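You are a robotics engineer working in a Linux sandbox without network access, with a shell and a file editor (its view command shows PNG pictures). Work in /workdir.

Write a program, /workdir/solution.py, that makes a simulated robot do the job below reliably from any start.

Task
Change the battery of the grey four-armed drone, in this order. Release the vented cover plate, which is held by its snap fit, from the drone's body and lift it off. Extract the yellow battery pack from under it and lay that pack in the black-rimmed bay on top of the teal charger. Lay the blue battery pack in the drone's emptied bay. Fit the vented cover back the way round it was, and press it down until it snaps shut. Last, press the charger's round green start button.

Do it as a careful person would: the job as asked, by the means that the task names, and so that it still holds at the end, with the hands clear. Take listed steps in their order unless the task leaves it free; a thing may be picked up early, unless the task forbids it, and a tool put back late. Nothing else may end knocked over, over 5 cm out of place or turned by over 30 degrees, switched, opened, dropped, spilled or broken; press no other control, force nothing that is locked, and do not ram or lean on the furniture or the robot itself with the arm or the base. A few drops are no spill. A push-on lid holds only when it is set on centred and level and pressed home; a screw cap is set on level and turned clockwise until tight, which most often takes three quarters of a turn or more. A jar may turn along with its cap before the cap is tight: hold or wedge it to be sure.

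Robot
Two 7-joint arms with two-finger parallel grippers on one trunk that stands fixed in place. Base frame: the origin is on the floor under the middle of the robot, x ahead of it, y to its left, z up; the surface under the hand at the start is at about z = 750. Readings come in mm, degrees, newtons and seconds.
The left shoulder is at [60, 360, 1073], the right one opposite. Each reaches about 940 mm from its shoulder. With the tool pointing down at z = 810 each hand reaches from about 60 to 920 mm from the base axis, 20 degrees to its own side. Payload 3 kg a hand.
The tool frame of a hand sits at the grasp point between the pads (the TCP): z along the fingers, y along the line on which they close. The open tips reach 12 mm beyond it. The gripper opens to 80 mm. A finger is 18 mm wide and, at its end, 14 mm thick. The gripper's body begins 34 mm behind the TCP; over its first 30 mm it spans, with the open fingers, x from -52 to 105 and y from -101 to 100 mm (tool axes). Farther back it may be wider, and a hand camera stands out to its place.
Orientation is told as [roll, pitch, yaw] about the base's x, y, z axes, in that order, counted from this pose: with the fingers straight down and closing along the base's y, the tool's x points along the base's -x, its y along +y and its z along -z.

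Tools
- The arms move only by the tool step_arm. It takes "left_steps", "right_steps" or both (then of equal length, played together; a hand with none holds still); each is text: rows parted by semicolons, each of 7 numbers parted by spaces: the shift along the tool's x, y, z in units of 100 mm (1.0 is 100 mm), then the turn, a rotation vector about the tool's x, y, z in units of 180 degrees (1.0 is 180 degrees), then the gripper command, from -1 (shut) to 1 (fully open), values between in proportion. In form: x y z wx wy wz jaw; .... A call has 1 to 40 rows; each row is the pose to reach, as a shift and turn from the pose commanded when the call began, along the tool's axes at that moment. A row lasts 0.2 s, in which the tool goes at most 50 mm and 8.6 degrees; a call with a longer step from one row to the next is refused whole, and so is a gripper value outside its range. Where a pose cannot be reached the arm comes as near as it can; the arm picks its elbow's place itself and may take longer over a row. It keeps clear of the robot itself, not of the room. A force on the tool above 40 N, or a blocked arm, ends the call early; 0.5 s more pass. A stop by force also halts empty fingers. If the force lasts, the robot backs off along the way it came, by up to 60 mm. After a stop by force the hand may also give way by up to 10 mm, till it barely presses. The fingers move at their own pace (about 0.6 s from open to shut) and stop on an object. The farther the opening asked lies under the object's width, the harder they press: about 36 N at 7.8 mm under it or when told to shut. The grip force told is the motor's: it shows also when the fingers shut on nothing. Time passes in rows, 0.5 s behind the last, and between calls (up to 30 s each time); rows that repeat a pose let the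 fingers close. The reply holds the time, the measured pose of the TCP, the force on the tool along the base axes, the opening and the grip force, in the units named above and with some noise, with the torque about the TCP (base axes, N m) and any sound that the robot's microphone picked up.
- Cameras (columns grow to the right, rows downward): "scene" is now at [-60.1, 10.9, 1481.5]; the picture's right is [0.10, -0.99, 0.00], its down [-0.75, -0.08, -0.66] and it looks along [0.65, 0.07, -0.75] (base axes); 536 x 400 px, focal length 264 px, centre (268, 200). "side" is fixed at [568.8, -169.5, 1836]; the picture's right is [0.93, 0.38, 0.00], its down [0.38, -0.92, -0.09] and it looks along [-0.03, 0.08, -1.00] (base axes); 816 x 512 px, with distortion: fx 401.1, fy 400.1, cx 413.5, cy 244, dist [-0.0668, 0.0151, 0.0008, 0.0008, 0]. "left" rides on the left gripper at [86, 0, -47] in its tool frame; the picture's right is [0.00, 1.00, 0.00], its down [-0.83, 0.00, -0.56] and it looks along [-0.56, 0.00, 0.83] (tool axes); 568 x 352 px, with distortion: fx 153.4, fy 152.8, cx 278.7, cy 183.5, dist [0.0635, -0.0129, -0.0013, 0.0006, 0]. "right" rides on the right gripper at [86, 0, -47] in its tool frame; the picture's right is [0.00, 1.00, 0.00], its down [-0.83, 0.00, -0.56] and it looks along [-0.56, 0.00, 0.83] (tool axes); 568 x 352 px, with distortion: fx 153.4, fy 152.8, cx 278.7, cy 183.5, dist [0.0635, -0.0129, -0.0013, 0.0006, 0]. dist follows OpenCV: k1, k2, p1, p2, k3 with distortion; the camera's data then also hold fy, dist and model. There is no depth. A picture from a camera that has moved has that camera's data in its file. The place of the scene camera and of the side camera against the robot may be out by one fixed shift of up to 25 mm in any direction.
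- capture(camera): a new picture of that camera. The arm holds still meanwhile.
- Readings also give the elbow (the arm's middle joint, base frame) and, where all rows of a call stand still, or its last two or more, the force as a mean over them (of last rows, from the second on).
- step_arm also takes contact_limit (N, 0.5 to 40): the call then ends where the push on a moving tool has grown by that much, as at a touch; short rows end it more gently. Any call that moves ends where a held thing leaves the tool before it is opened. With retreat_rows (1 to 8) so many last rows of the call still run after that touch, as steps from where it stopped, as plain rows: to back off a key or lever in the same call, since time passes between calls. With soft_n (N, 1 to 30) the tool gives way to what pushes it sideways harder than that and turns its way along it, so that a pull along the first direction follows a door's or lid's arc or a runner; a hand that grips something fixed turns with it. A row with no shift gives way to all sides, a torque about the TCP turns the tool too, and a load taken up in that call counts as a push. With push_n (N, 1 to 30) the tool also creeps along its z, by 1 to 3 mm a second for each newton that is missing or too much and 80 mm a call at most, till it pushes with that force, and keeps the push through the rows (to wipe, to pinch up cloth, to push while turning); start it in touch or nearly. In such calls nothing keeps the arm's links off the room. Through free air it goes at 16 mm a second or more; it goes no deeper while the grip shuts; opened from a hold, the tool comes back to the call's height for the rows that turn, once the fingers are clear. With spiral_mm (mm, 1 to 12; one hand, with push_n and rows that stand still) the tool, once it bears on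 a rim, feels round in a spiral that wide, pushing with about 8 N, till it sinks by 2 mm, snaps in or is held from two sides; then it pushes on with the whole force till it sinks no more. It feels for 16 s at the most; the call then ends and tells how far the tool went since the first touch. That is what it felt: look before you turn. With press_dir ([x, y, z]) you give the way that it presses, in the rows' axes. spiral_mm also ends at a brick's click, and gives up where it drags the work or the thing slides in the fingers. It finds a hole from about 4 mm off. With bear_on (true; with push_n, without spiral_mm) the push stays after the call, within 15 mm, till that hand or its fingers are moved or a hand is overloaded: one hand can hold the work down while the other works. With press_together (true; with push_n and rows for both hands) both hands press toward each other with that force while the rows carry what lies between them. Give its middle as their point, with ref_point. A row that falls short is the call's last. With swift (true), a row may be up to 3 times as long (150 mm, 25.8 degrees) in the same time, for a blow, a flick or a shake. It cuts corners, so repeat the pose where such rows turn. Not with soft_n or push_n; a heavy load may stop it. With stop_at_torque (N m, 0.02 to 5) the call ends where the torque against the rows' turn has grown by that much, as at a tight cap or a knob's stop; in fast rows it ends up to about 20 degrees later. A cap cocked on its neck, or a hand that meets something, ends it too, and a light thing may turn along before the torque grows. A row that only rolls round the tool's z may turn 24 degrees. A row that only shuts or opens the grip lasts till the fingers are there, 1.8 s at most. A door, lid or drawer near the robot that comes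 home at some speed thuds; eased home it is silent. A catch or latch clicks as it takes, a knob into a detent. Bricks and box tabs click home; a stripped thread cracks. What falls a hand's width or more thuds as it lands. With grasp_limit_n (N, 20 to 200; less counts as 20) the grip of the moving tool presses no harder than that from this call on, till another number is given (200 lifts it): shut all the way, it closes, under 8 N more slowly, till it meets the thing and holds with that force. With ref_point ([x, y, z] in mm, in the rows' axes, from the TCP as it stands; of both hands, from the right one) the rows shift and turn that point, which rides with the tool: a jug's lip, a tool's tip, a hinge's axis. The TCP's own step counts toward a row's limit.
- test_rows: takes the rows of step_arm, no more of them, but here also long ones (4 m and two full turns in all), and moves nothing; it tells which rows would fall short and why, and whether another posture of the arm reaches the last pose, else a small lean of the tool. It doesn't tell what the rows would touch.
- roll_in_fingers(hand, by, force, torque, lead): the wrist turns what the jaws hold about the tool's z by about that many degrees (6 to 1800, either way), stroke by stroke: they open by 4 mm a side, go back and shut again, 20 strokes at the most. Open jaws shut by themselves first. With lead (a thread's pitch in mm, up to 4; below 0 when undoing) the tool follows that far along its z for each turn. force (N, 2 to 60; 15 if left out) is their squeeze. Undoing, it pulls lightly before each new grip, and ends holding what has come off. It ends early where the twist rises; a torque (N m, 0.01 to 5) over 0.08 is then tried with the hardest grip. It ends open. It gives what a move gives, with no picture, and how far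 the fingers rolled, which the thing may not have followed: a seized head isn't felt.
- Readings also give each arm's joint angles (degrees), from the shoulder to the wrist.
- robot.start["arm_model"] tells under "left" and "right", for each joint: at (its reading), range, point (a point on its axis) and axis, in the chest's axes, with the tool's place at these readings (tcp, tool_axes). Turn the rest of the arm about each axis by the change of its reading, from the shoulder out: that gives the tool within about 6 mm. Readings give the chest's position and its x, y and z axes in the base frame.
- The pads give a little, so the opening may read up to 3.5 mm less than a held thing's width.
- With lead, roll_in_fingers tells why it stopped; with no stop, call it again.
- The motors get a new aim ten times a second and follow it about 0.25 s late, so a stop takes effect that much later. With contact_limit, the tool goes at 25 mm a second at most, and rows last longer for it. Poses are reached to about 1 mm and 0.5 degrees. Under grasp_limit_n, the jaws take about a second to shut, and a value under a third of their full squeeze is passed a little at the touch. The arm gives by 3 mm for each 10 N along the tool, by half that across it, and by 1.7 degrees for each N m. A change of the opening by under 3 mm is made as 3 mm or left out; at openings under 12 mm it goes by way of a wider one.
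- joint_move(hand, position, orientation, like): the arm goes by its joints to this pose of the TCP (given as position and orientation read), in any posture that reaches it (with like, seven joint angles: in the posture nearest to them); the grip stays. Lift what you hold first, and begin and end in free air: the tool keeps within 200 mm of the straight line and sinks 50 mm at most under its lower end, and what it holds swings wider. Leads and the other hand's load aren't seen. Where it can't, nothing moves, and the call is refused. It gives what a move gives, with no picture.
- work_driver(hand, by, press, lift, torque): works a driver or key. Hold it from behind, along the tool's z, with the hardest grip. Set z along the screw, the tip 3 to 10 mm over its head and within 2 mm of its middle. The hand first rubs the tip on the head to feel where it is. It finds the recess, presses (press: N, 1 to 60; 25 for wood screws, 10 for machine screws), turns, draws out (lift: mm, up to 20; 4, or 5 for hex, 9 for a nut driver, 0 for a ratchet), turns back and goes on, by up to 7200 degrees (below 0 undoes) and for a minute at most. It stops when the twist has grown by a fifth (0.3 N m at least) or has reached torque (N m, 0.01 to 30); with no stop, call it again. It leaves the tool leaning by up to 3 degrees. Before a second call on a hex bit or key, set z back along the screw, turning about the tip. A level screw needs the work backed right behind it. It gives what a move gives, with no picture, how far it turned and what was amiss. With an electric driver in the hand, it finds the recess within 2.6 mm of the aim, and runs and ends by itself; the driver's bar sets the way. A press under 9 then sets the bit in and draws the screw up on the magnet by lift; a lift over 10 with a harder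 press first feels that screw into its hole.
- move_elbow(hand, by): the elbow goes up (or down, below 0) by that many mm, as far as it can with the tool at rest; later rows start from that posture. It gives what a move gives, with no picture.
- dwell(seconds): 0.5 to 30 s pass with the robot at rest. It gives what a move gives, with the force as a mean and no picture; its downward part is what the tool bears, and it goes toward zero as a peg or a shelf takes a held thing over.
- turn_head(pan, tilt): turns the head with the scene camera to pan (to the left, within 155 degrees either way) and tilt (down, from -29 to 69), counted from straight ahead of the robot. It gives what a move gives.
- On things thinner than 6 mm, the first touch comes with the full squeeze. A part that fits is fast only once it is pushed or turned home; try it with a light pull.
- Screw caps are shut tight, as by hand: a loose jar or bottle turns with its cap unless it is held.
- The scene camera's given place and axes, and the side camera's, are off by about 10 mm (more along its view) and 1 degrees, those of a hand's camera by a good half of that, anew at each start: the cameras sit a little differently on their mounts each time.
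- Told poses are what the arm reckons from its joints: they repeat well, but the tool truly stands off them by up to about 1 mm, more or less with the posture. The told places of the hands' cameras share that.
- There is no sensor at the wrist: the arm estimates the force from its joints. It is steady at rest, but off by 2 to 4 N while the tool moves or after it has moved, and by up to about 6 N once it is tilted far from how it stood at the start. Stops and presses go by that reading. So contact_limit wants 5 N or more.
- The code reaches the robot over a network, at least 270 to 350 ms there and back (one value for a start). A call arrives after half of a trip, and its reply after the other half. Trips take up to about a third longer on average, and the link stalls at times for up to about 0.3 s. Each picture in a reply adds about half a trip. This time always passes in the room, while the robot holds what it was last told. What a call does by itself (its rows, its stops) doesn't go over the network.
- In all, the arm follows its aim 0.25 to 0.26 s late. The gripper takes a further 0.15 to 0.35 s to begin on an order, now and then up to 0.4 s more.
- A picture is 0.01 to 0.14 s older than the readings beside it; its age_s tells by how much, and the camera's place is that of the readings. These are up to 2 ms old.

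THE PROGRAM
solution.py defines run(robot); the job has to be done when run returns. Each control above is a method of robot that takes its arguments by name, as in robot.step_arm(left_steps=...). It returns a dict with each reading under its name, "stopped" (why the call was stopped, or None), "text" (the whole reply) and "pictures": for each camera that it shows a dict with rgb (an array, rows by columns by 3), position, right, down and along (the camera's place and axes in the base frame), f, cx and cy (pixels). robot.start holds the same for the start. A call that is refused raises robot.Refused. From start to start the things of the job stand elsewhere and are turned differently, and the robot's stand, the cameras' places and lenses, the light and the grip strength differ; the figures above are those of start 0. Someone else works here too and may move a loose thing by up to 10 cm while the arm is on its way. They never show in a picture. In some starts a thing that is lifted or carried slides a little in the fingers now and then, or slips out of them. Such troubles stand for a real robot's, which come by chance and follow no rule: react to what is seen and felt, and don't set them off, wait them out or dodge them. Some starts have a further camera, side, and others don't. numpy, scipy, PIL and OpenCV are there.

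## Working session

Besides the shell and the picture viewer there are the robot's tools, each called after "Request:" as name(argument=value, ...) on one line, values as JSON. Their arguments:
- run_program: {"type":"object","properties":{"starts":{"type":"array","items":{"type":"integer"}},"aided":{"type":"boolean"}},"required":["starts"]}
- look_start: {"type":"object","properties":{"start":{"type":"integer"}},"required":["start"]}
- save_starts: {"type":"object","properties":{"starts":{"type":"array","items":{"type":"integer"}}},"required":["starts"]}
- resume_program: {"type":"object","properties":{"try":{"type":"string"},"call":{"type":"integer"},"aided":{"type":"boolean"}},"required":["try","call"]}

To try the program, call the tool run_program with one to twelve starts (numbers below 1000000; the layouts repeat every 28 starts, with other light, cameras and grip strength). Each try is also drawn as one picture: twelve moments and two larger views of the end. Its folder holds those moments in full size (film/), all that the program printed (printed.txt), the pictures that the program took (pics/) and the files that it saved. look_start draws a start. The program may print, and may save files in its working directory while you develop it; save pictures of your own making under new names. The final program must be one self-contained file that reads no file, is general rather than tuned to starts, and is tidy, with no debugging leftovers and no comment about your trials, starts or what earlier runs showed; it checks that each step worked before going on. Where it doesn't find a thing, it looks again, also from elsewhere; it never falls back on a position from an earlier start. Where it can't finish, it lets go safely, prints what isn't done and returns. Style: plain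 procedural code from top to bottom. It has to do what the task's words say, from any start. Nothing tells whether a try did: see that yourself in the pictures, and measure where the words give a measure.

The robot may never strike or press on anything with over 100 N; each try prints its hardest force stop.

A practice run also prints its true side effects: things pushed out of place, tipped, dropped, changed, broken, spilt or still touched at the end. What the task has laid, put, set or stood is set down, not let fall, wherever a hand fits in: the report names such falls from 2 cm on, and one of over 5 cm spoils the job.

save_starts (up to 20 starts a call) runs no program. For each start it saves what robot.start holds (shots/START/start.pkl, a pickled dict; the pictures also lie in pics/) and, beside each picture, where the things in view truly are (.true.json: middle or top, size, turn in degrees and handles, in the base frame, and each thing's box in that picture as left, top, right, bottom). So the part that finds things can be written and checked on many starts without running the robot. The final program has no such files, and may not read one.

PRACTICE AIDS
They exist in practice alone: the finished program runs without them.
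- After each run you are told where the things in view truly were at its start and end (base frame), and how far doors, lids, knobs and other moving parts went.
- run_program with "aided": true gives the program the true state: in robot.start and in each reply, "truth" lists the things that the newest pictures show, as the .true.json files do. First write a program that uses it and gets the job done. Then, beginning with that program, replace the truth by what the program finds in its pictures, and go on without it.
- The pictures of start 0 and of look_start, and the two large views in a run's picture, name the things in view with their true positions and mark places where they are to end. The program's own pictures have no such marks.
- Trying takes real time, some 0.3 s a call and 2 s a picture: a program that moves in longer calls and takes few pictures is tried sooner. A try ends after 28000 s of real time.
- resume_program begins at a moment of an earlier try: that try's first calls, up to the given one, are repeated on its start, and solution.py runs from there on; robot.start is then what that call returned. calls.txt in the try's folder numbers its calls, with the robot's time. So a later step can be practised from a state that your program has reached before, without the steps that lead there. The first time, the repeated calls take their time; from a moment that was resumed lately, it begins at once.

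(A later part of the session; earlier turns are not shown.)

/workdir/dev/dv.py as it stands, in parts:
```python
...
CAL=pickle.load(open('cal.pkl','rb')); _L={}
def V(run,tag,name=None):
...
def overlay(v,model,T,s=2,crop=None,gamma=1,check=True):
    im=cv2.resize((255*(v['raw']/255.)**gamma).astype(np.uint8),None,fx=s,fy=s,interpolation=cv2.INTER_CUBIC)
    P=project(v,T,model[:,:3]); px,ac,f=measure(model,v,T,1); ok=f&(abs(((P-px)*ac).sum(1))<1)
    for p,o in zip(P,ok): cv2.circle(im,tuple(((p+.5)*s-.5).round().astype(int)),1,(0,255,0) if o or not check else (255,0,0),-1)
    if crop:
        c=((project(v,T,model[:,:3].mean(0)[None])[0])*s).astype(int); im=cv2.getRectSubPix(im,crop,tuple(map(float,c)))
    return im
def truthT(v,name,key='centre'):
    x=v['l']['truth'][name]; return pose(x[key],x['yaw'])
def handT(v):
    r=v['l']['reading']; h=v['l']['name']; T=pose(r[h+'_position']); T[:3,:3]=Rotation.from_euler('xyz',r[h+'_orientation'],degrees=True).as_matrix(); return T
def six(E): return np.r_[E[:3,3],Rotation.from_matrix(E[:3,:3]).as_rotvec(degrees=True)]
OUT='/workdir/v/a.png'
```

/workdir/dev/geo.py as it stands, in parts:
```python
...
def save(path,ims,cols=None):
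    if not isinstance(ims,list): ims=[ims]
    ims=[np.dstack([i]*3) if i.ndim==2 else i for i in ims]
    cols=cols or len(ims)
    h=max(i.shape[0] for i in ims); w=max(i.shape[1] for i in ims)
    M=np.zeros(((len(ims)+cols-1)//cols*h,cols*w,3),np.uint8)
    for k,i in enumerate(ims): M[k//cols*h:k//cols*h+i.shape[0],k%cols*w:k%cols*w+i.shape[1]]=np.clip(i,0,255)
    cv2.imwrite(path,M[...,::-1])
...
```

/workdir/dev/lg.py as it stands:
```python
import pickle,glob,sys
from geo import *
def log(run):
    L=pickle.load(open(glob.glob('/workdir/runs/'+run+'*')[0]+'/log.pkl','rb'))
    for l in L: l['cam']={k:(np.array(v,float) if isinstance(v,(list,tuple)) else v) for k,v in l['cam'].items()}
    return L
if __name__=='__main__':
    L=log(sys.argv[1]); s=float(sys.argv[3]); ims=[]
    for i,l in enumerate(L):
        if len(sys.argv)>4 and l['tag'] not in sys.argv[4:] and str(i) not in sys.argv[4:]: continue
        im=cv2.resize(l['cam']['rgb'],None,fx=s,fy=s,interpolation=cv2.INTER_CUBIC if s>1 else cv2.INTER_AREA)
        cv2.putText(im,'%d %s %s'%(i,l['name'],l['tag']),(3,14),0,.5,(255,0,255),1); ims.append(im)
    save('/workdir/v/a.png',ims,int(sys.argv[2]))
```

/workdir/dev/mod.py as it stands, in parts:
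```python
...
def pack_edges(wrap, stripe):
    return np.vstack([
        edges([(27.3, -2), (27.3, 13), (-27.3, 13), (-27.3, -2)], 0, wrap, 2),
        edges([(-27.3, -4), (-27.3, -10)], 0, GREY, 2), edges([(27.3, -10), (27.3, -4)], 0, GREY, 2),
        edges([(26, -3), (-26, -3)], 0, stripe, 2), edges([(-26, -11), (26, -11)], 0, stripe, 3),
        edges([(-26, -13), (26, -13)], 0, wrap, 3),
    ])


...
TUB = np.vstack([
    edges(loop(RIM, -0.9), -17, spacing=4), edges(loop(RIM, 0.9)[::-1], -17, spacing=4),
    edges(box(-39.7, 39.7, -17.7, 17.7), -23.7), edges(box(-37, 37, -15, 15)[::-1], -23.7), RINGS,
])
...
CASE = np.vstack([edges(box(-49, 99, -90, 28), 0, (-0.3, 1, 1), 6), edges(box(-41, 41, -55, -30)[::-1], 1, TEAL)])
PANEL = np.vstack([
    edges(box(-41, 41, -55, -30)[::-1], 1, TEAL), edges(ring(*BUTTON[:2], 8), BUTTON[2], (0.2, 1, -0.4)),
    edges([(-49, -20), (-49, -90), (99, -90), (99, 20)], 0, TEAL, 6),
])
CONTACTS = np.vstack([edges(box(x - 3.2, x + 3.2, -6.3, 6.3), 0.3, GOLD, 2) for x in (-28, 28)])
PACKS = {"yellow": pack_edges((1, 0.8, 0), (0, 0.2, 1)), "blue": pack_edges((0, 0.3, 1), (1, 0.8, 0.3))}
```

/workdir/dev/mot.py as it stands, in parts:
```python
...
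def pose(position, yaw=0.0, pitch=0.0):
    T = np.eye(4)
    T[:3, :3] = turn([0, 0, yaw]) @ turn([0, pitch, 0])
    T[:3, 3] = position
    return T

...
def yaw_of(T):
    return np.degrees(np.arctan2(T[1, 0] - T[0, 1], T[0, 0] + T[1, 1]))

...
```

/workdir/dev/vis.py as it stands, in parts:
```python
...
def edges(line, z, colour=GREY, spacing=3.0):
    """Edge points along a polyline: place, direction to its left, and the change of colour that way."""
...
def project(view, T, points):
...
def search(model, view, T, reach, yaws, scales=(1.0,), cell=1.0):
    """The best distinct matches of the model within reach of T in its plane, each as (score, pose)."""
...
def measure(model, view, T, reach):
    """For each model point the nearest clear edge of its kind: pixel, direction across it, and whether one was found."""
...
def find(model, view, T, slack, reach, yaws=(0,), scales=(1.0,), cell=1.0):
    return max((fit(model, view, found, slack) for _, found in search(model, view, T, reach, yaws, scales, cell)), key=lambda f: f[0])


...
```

```bash
cd /workdir/dev; cat > t4.py <<'E'
from dv import *
RUNS=('013_start2','013_start3','016_start0','016_start4','016_start5','016_start6','016_start7')
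FLAT=[5,5,1,.2,.2,3]; rng=np.random.default_rng(0)
def e(T0,T,n=(0,1,2,5)): return ' '.join('%.1f'%x for x in six(np.linalg.inv(T0)@T)[list(n)])
def jit(T,r,a): return T@pose([*rng.uniform(-r,r,2),0],rng.uniform(-a,a))
for run in RUNS:
    o=[]
    for tag in ('tub','tub empty','tub blue','tub near','tub full'):
        for v in V(run,tag):
            T0=truthT(v,'drone battery bay','top'); T0[2,3]=804
            a,T=find(TUB,v,jit(T0,8,3),FLAT,15,(-4,-2,0,2,4)); o.append('%.2f %s'%(a,e(T0,T)))
    print(run[3:],'TUB',' | '.join(o))
for run in RUNS:
    o=[]
    for tag in ('charger','charger near','charger full','button','done'):
        for v in V(run,tag):
            T0=truthT(v,'charger bay','top')
            s,T=search(CASE,v,jit(T0,40,180),90,range(0,360,6),cell=2)[0]
            a,T=find(np.vstack([PANEL,CONTACTS]),v,T,FLAT,8,(-4,-2,0,2,4)); o.append('%.2f/%.2f %s'%(s,a,e(T0,T)))
    print(run[3:],'CHG',' | '.join(o))
for run in RUNS:
    o=[]
    for tag,n in (('tub','yellow'),('yellow','yellow'),('charger full','yellow'),('blue','blue'),('tub full','blue'),('survey2','blue')):
        for v in V(run,tag):
            T0=truthT(v,n+' battery pack')@pose([0,0,10])
            a,T=find(PACKS[n],v,jit(T0,40,180),[5,5,3,1,1,5],90,range(0,360,8)); o.append('%.2f %s'%(a,e(T0,T)))
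    print(run[3:],'PACK',' | '.join(o))
for run in RUNS:
    o=[]
    for tag,n in (('yellow held','yellow'),('tub empty','yellow'),('charger near','yellow'),('blue held','blue'),('tub blue','blue'),('tub near','blue')):
        for v in V(run,tag):
            T0=truthT(v,n+' battery pack')@pose([0,0,10]); H=handT(v); f=abs((yaw_of(H)-yaw_of(T0)+180)%360-180)>90
            a,T=find(PACKS[n],v,H@pose([0,0,-1.5],180*f),[5,1,5,2,5,1],14,(0,),(.8,.85,.9,.95,1,1.05)); o.append('%.2f %s t%d'%(a,e(T0,T,(0,1,2,4)),v['l']['truth'][n+' battery pack']['tilt']))
    print(run[3:],'HELD',' | '.join(o))
E
python3 t4.py
```

```text
_start2 TUB 0.73 -0.4 -0.4 -0.1 0.1 | 0.81 -0.6 -0.4 -0.4 0.1 | 0.80 -0.4 -0.5 -0.3 0.1 | 0.62 -0.4 -0.7 -0.3 0.1 | 0.92 -0.1 -1.0 -0.1 0.3
_start3 TUB 0.71 -0.8 1.2 -0.1 1.2 | 0.79 -0.7 1.1 -0.1 1.1 | 0.82 -1.5 1.5 0.3 1.1 | 0.70 -1.0 1.7 0.1 1.1 | 0.82 -1.3 2.2 0.0 0.4
_start0 TUB 0.75 0.6 0.7 1.5 0.1 | 0.80 0.4 0.6 1.5 0.1 | 0.70 -0.2 0.2 1.2 0.1 | 0.51 -0.3 0.5 0.9 0.1 | 0.83 -0.1 0.6 0.9 0.4
_start4 TUB 0.73 1.0 -0.0 0.9 0.3 | 0.81 1.0 -0.0 1.2 0.3 | 0.81 1.0 0.2 1.2 0.3 | 0.61 1.4 -0.0 1.2 0.3 | 0.92 0.6 -0.0 1.2 -0.1
_start5 TUB 0.71 -1.0 -0.5 0.2 0.2 | 0.79 -1.0 -0.5 0.3 0.2 | 0.78 -1.0 -0.9 0.3 0.2 | 0.61 -1.2 -0.6 0.0 0.2 | 0.91 -0.8 -0.9 0.1 0.3
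_start6 TUB 0.76 -0.5 0.7 0.3 0.5 | 0.84 -0.5 0.8 0.0 0.5 | 0.79 -0.4 0.7 -0.2 0.4 | 0.60 -0.5 0.8 -0.4 0.4 | 0.92 -0.0 1.1 -0.3 0.6
_start7 TUB 0.73 -0.5 1.2 -0.3 0.1 | 0.81 -0.3 1.0 -0.1 0.1
_start2 CHG 0.62/0.70 -0.4 -0.9 -0.5 -0.0 | 0.63/0.62 -0.1 -0.9 -0.8 0.0 | 0.59/0.46 1.5 -1.0 -0.9 0.2 | 0.76/0.60 1.2 -1.0 -1.0 0.1 | 0.73/0.75 -0.1 -1.2 -0.5 -0.0 | 0.55/0.61 -1.6 -1.7 0.5 0.2 | 0.75/0.71 -0.1 -1.4 -0.3 -0.0
_start3 CHG 0.59/0.65 -0.5 0.7 -0.3 0.4 | 0.54/0.52 0.0 0.9 -0.6 0.5 | 0.43/0.52 0.2 0.5 -0.3 0.5 | 0.65/0.51 -0.0 0.7 -0.3 0.5
_start0 CHG 0.60/0.73 0.8 0.6 0.1 0.4 | 0.54/0.57 1.3 0.5 1.2 0.3 | 0.46/0.45 1.5 0.5 -0.3 -0.4 | 0.69/0.52 1.4 0.3 0.3 0.2 | 0.71/0.72 0.7 -0.1 0.7 0.1 | 0.50/0.56 -0.8 -0.7 1.9 0.2 | 0.75/0.73 1.3 -0.4 0.4 0.1
_start4 CHG 0.62/0.76 0.1 0.1 0.1 0.1 | 0.61/0.72 -0.0 -0.2 -0.5 0.2 | 0.60/0.59 0.7 0.1 -0.2 -0.2 | 0.74/0.71 0.5 -0.2 -0.4 -0.0 | 0.67/0.67 0.6 -0.6 0.5 -0.1 | 0.57/0.59 0.9 -0.4 0.8 0.0 | 0.73/0.69 0.5 -0.6 0.7 -0.0
_start5 CHG 0.55/0.62 -1.2 -0.8 0.4 -0.3 | 0.61/0.52 -1.2 -0.6 -0.2 -0.2 | 0.60/0.56 -0.9 -0.5 -0.5 -0.1 | 0.71/0.61 0.2 -0.8 -0.3 -0.3 | 0.72/0.69 -3.4 -1.2 1.3 -0.1 | 0.49/0.54 -2.1 -0.8 1.0 -0.1 | 0.70/0.64 -1.2 -1.2 0.1 -0.2
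_start6 CHG 0.63/0.70 -0.6 0.3 0.0 -0.1 | 0.54/0.62 -0.6 0.7 -0.9 -0.0 | 0.59/0.59 -0.2 0.6 -0.6 0.1 | 0.73/0.65 -0.3 0.5 -0.6 0.0 | 0.75/0.75 -0.3 -0.0 -0.2 -0.2 | 0.51/0.60 -1.2 0.1 0.2 -0.0 | 0.76/0.72 -0.6 -0.2 0.0 -0.2
_start7 CHG 
_start2 PACK 0.83 -1.9 -0.2 -2.5 0.5 | 0.95 -1.5 -0.4 -1.4 0.3 | 0.96 -0.9 -1.1 -2.2 0.3 | 0.70 -2.3 -0.8 -3.0 0.0 | 0.79 -1.8 -0.0 -1.5 0.0 | 0.89 -2.5 -0.6 -3.7 0.1 | 1.00 -1.0 -0.3 -1.1 0.5
_start3 PACK 0.95 -2.0 1.6 -1.7 1.0 | 0.97 -1.4 1.1 -0.5 1.0 | 0.97 -1.2 1.1 -1.0 0.7 | 0.84 1.5 0.7 0.1 1.1 | 0.83 1.6 0.4 -0.5 1.0 | 0.61 -87.5 16.7 -1.1 -116.2 | 0.83 2.1 -0.8 -1.3 1.1
_start0 PACK 0.92 -0.5 1.2 0.1 0.5 | 0.96 0.1 0.8 1.1 0.7 | 0.98 -0.2 0.8 0.4 -0.2 | 0.53 1.0 -1.1 -1.4 -0.8 | 0.81 4.5 -0.6 -3.7 -0.4 | 0.83 3.7 1.0 -3.2 -0.0 | 0.94 -0.5 -0.2 -0.8 -0.5
_start4 PACK 0.85 -1.2 0.6 -2.3 0.5 | 0.97 -1.2 0.2 -1.0 0.6 | 0.85 -1.5 0.2 -1.7 -0.4 | 0.81 -0.3 -0.7 1.1 0.5 | 0.81 -0.2 -0.7 0.9 0.4 | 0.81 -1.5 -0.0 -2.0 -0.1 | 0.85 -0.5 -0.9 -2.2 -0.2
_start5 PACK 0.95 -1.9 -0.1 -1.7 0.2 | 1.00 -1.5 -0.3 -0.4 0.3 | 0.97 -2.7 -0.8 -1.2 -0.5 | 0.80 0.1 1.4 0.5 -0.6 | 0.82 0.5 1.2 0.9 -0.8 | 0.81 -2.2 -0.7 -2.0 -0.4 | 0.94 -0.2 1.1 0.3 -0.6
_start6 PACK 0.84 -1.4 1.2 -1.5 0.3 | 0.99 -1.3 1.1 -0.4 0.1 | 1.00 -1.6 1.2 -0.2 0.1 | 0.99 -1.6 0.0 -0.5 0.0 | 0.95 -1.0 0.3 -0.1 -0.3 | 0.95 -2.0 0.1 -4.1 0.2 | 0.58 -7.2 0.1 -0.3 0.6
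_start7 PACK 0.93 -1.9 2.1 -2.4 -0.1 | 0.94 -2.5 1.6 -2.1 -0.0
_start2 HELD 0.92 -2.1 -0.4 -1.3 -0.0 t0 | 0.95 -1.5 -0.4 -1.6 -0.6 t1 | 0.94 -2.2 -1.2 -2.0 0.1 t0 | 0.81 -2.1 -0.8 -1.1 -0.2 t0 | 0.88 -1.4 -0.7 -1.1 -0.1 t0 | 0.82 -3.5 -0.3 -2.3 0.4 t0
_start3 HELD 0.88 -1.9 0.5 -0.8 -0.4 t0 | 0.91 -0.7 1.1 0.3 -0.6 t0 | 0.92 -4.8 -0.5 -2.1 1.0 t1 | 0.29 68.5 48.4 117.3 -2.3 t0 | 0.22 145.5 409.5 63.7 1.8 t0 | 0.50 123.6 444.3 24.1 -3.0 t0
_start0 HELD 0.92 -0.4 0.9 1.1 0.1 t0 | 0.94 -0.6 0.8 1.2 -0.2 t0 | 0.91 -2.3 0.1 -0.3 0.1 t0 | 0.82 -0.2 -0.1 0.8 0.1 t0 | 0.88 1.2 1.0 0.4 -0.0 t0 | 0.90 1.5 0.7 0.6 -0.1 t0
_start4 HELD 0.85 -1.7 0.4 -0.4 0.6 t0 | 0.89 -1.6 0.1 0.3 -0.2 t1 | 0.94 -3.0 0.2 -0.9 0.6 t0 | 0.88 -0.7 -0.5 0.9 -0.3 t0 | 0.85 0.8 0.8 1.2 -0.8 t0 | 0.77 0.8 0.1 1.0 -0.7 t0
_start5 HELD 0.98 -2.6 -0.2 -0.8 0.1 t0 | 0.94 -2.0 -0.5 -0.7 -0.1 t0 | 0.96 -3.3 -0.7 -1.3 2.2 t2 | 0.87 -0.3 1.0 0.2 -0.7 t0 | 0.91 -2.0 -0.4 0.2 -0.3 t0 | 0.87 -1.6 -0.9 0.3 -0.6 t0
_start6 HELD 0.94 -2.3 0.9 -0.8 0.2 t0 | 0.96 -2.5 0.2 -1.0 -0.3 t1 | 0.99 -3.7 1.1 -1.6 0.8 t0 | 0.82 -2.5 -0.1 -1.1 -0.2 t0 | 0.94 -2.2 0.4 -0.7 -0.3 t0 | 0.96 -2.3 0.4 -1.7 -0.3 t0
_start7 HELD 0.94 -3.9 1.1 -2.7 0.3 t0 | 0.91 -1.8 0.9 -1.4 0.0 t0
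```

```bash
cd /workdir/dev; cat > t5.py <<'E'
from dv import *
RUNS=('013_start2','016_start0','016_start4','016_start5','016_start6','016_start7')
names=['+end','far','-end','-endS','+endS','s1','s2','near']
def segs(wrap,stripe):
    return [edges([(27.3,-2),(27.3,12)],0,wrap,2),edges([(26,13),(-26,13)],0,wrap,2),edges([(-27.3,12),(-27.3,-2)],0,wrap,2),edges([(-27.3,-4),(-27.3,-10)],0,GREY,2),edges([(27.3,-10),(27.3,-4)],0,GREY,2),
      edges([(26,-3),(-26,-3)],0,stripe,2),edges([(-26,-11),(26,-11)],0,stripe,3),edges([(-26,-13),(26,-13)],0,wrap,3)]
SEG={'yellow':segs((1,.8,0),(0,.2,1)),'blue':segs((0,.3,1),(1,.8,.3))}
print(names)
for g in (1,2.2):
  for tag,n in (('tub','yellow'),('yellow','yellow'),('yellow held','yellow'),('tub empty','yellow'),('charger near','yellow'),('blue','blue'),('blue held','blue'),('tub blue','blue'),('tub full','blue')):
    R=[]
    for run in RUNS:
        for v in V(run,tag):
            if g!=1: v['image']=cv2.GaussianBlur((255*(v['raw']/255.)**g).astype(np.float32)*2,(0,0),.6)
            T0=truthT(v,n+' battery pack')@pose([0,0,10]); T0[2,3]+=CAL[run,'right'][1][2,3]-804
            a,T=find(PACKS[n],v,T0,[5,5,.05,.3,.3,3],5)
            r=[]
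            for m in SEG[n]:
                px,ac,f=measure(m,v,T,1); P=project(v,T,m[:,:3]); sc=((project(v,T,m[:,:3]+m[:,3:6])-P)*ac).sum(1)
                r.append(np.median((((P-px)*ac).sum(1)/sc)[f]) if f.sum()>1 else np.nan)
            R.append(np.r_[r,six(np.linalg.inv(T0)@T)[:2],a])
    print(g,'%-13s'%tag,np.nanmedian(R,0),np.nanstd(R,0)[[0,2,8,9]])
E
python3 t5.py 2>&1 | grep -v Warn
```

```text
['+end', 'far', '-end', '-endS', '+endS', 's1', 's2', 'near']
1 tub           [-0.32 -0.32 -0.96 -1.14 -0.34  0.   -0.3   0.6  -0.71  0.55  0.86] [0.04 0.17 0.51 0.85]
1 yellow        [-0.34 -0.23 -0.94 -1.09 -0.42 -0.12 -0.28  0.13 -0.65  0.48  0.95] [0.14 0.32 0.59 0.75]
1 yellow held   [-0.42 -0.44 -0.92 -1.07 -0.52 -0.23 -0.36 -0.13 -0.46  0.63  0.91] [0.15 0.27 0.49 0.6 ]
1 tub empty     [-0.46 -0.44 -1.03 -1.15 -0.54 -0.26 -0.38 -0.17 -0.62  0.17  0.88] [0.13 0.38 0.42 0.52]
1 charger near  [-0.42 -0.66 -0.67 -0.71 -0.54 -0.18 -0.43 -0.24 -0.44  0.09  0.85] [0.16 0.37 1.2  0.82]
1 blue          [-0.34 -0.08 -1.05 -0.83 -0.57 -0.15 -0.19  0.09 -0.54 -0.05  0.79] [0.53 0.39 0.43 0.81]
1 blue held     [-0.4  -0.32 -1.04 -0.95 -0.75 -0.27 -0.32 -0.01 -0.73 -0.05  0.81] [0.22 0.4  0.3  0.61]
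1 tub blue      [-0.34 -0.3  -0.91 -0.81 -0.78 -0.28 -0.29 -0.11 -0.36  0.42  0.87] [0.34 0.26 0.78 0.66]
1 tub full      [-0.5  -0.67 -1.18 -1.31 -0.71 -0.09 -0.25 -0.48 -0.49 -0.11  0.77] [0.42 0.41 0.61 0.56]
2.2 tub           [-0.42 -0.5  -1.44 -1.6  -0.52 -0.22 -0.55  0.21 -0.79  0.44  0.88] [0.04 0.16 0.48 0.86]
2.2 yellow        [-0.52 -0.45 -1.47 -1.54 -0.62 -0.25 -0.46 -0.17 -0.72  0.41  0.95] [0.06 0.31 0.59 0.76]
2.2 yellow held   [-0.54 -0.43 -1.27 -1.35 -0.69 -0.36 -0.45 -0.32 -0.56  0.64  0.88] [0.1  0.29 0.46 0.59]
2.2 tub empty     [-0.58 -0.53 -1.39 -1.57 -0.68 -0.37 -0.48 -0.29 -0.65  0.15  0.88] [0.07 0.16 0.32 0.52]
2.2 charger near  [-0.53 -0.78 -1.06 -1.04 -0.75 -0.33 -0.55 -0.36 -0.51 -0.01  0.81] [0.16 0.83 0.68 0.81]
2.2 blue          [-0.46 -0.34 -1.38 -1.08 -0.76 -0.24 -0.33  0.04 -0.57 -0.1   0.73] [0.45 0.64 2.23 0.81]
2.2 blue held     [-0.58 -0.34 -1.44 -1.24 -0.99 -0.35 -0.43 -0.11 -0.78 -0.04  0.79] [0.26 0.45 0.32 0.6 ]
2.2 tub blue      [-0.55 -0.23 -1.38 -1.2  -1.   -0.38 -0.41 -0.12 -0.41  0.39  0.79] [0.39 0.38 0.76 0.66]
2.2 tub full      [-0.53 -1.13 -1.75 -1.88 -0.75 -0.31 -0.46 -0.7  -0.5  -0.06  0.62] [0.69 0.66 0.54 0.68]
```

```bash
cd /workdir/dev; sed -i 's/27\.3/26.6/g; s/(26.6, 13), (-26.6, 13)/(26.6, 12.7), (-26.6, 12.7)/; s/(26, -3), (-26, -3)/(25, -3.2), (-25, -3.2)/; s/(-26, -11), (26, -11)/(-25, -10.7), (25, -10.7)/; s/(-26, -13), (26, -13)/(-25, -12.9), (25, -12.9)/' mod.py; grep -n -A6 "def pack_edges" mod.py; python3 - <<'E'
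s=open('t4.py').read()
parts=s.split('for run in RUNS:\n')
open('t4p.py','w').write(parts[0]+'for run in RUNS:\n'+parts[3]+'for run in RUNS:\n'+parts[4])
E
python3 t4p.py
```

```text
38:def pack_edges(wrap, stripe):
39-    return np.vstack([
40-        edges([(26.6, -2), (26.6, 12.7), (-26.6, 12.7), (-26.6, -2)], 0, wrap, 2),
41-        edges([(-26.6, -4), (-26.6, -10)], 0, GREY, 2), edges([(26.6, -10), (26.6, -4)], 0, GREY, 2),
42-        edges([(25, -3.2), (-25, -3.2)], 0, stripe, 2), edges([(-25, -10.7), (25, -10.7)], 0, stripe, 3),
43-        edges([(-25, -12.9), (25, -12.9)], 0, wrap, 3),
44-    ])
_start2 PACK 0.84 -1.0 -0.4 -1.3 0.5 | 0.95 -0.6 -0.4 -0.7 0.3 | 0.93 -0.0 -1.1 -1.1 0.3 | 0.71 -1.2 -0.8 -1.6 0.0 | 0.79 -0.7 -0.0 -0.5 0.1 | 0.88 -1.7 -0.6 -2.4 0.1 | 1.00 -1.3 -1.3 -0.1 -0.2
_start3 PACK 0.98 -1.2 1.5 -0.6 1.1 | 0.96 -0.5 1.2 0.2 1.0 | 0.98 -0.4 1.2 -0.1 0.7 | 0.84 1.3 0.3 0.9 1.0 | 0.83 1.4 0.0 0.1 0.9 | 0.62 -105.7 -19.5 -3.0 -116.8 | 0.83 2.1 0.4 1.4 0.9
_start0 PACK 0.95 0.2 1.1 1.1 0.6 | 0.96 0.9 0.9 1.7 0.7 | 0.99 0.6 0.9 1.2 -0.2 | 0.59 -0.4 0.7 0.3 179.6 | 0.83 3.5 -0.6 -3.0 -0.5 | 0.82 2.7 1.0 -2.3 -0.1 | 0.84 -0.9 -0.2 0.5 -0.4
_start4 PACK 0.84 -0.3 0.4 -0.9 0.6 | 0.96 -0.5 0.2 -0.5 0.7 | 0.86 -0.6 0.2 -0.6 -0.4 | 0.81 0.5 -0.8 2.0 0.5 | 0.80 0.7 -0.8 1.7 0.4 | 0.81 -0.8 -0.1 -0.9 -0.1 | 0.88 -0.2 -1.6 -0.5 -0.3
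_start5 PACK 0.99 -1.1 -0.1 -0.5 0.3 | 1.00 -0.6 -0.3 0.3 0.3 | 1.00 -1.8 -0.8 -0.2 -0.4 | 0.81 1.2 1.5 1.8 -0.4 | 0.81 1.2 1.2 1.6 -0.9 | 0.81 -1.8 -0.8 -1.9 -0.5 | 0.95 -0.5 1.2 1.1 -0.1
_start6 PACK 0.86 -0.6 1.0 -0.4 0.4 | 1.00 -0.5 1.1 0.1 0.2 | 1.00 -0.7 1.2 0.8 0.1 | 0.99 -0.7 0.0 0.4 0.1 | 0.96 -0.3 0.3 0.4 -0.1 | 0.93 -1.1 0.2 -2.7 0.2 | 0.61 -7.8 0.2 -0.1 0.8
_start7 PACK 0.97 -1.0 2.0 -1.1 -0.0 | 0.94 -1.6 1.6 -1.3 0.0
_start2 HELD 0.97 -1.2 -0.3 -0.9 0.2 t0 | 0.96 -0.7 -0.4 -1.2 -0.3 t1 | 0.96 -1.3 -1.2 -1.5 0.3 t0 | 0.83 -1.0 -0.8 -0.5 -0.1 t0 | 0.87 -0.1 -0.7 -0.3 -0.0 t0 | 0.84 -2.1 -0.3 -1.4 0.5 t0
_start3 HELD 0.92 -0.0 0.8 0.2 -0.4 t0 | 0.91 0.1 1.2 0.6 -0.4 t0 | 0.92 -3.6 -0.3 -1.5 1.2 t1 | 0.27 67.4 48.5 117.2 -1.0 t0 | 0.24 143.7 403.6 63.1 2.6 t0 | 0.37 123.1 441.7 27.1 3.1 t0
_start0 HELD 0.94 0.5 0.9 1.5 0.2 t0 | 0.94 0.4 0.9 1.6 -0.1 t0 | 0.89 -1.1 0.3 0.1 0.2 t0 | 0.83 -0.9 -0.1 1.1 -0.2 t0 | 0.89 0.4 1.0 0.7 -0.2 t0 | 0.92 0.6 0.7 1.0 -0.2 t0
_start4 HELD 0.88 -0.2 0.4 0.4 0.7 t0 | 0.91 -0.2 0.1 1.1 -0.0 t1 | 0.94 -1.5 0.2 -0.0 0.7 t0 | 0.88 0.1 -0.5 1.3 -0.1 t0 | 0.86 1.7 0.7 1.7 -0.6 t0 | 0.81 1.5 0.1 1.4 -0.4 t0
_start5 HELD 0.96 -1.8 -0.2 -0.4 0.3 t0 | 0.95 -1.3 -0.4 -0.4 0.2 t0 | 0.93 -2.5 -0.7 -0.9 2.6 t2 | 0.88 0.6 1.0 0.6 -0.4 t0 | 0.94 -0.8 -0.3 0.9 -0.1 t0 | 0.90 -0.4 -0.8 1.0 -0.5 t0
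_start6 HELD 0.94 -1.4 1.0 -0.4 0.4 t0 | 1.00 -1.7 0.2 -0.6 -0.1 t1 | 0.99 -2.9 1.1 -1.2 1.0 t0 | 0.84 -1.3 0.0 -0.5 -0.0 t0 | 0.95 -1.1 0.4 -0.1 -0.2 t0 | 0.96 -1.5 0.4 -1.3 -0.0 t0
_start7 HELD 0.94 -2.7 1.2 -2.0 0.6 t0 | 0.92 -1.0 0.9 -1.0 0.3 t0
```

```bash
cd /workdir/dev; cat > t2.py <<'E'
from dv import *
ims=[]
for run in ('016_start6','013_start3','016_start5'):
  for tag,k,n in (('yellow held',0,'yellow'),('tub empty',0,'yellow'),('charger',0,'yellow'),('charger near',0,'yellow')):
        v=V(run,tag)[k]; T0=truthT(v,n+' battery pack')@pose([0,0,10]); H=handT(v)@pose([0,0,0],180)
        a,T=find(PACKS[n],v,H@pose([0,0,-1.5]),[5,1,5,2,5,1],14,(0,),(.8,.85,.9,.95,1,1.05))
        print(run,tag,'true',six(np.linalg.inv(H)@T0)[:3],'fit',six(np.linalg.inv(H)@T),v['l']['cam'].get('age_s'))
        ims.append(overlay(v,PACKS[n],T,s=4,crop=(420,440),gamma=.7))
save(OUT,ims,4)
E
python3 t2.py
```

```text
016_start6 yellow held true [-0.3  -0.01 -0.4 ] fit [-1.72  0.94 -0.8  -0.22  0.36  0.21] 0.046
016_start6 tub empty true [ 0.36  0.69 -0.2 ] fit [-1.32  0.93 -0.79 -0.15  0.32  0.23] 0.053
016_start6 charger true [ 0.71  0.05 -7.  ] fit [-1.72  0.62 -7.64 -0.34  0.82  0.03] 0.04
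016_start6 charger near true [ 0.23 -0.2  -5.4 ] fit [-2.7   0.91 -6.63 -0.31  0.72 -0.01] 0.041
013_start3 yellow held true [ 0.1   0.01 -1.7 ] fit [ 0.09  0.79 -1.54  0.08 -0.52  0.45] 0.021
013_start3 tub empty true [-0.49 -0.59 -2.2 ] fit [-0.39  0.56 -1.55 -0.02 -0.43  0.41] 0.038
013_start3 charger true [-0.98 -0.02 -4.4 ] fit [-3.61  0.23 -5.72 -0.03  0.53  0.3 ] 0.038
013_start3 charger near true [-0.56  0.27 -4.61] fit [-4.13 -0.08 -6.15  0.08  0.7   0.24] 0.048
016_start5 yellow held true [ 1.2   0.06 -1.7 ] fit [-0.63 -0.13 -2.1  -0.26  0.45  0.17] 0.032
016_start5 tub empty true [ 0.93  0.48 -0.9 ] fit [-0.4   0.03 -1.26 -0.28  0.2   0.22] 0.026
016_start5 charger true [ 1.33 -0.66 -7.8 ] fit [-1.4  -0.61 -9.05 -0.13  2.45 -0.05] 0.018
016_start5 charger near true [ 1.76  0.3  -7.99] fit [-0.76 -0.35 -8.88 -0.14  2.21  0.07] 0.034
```

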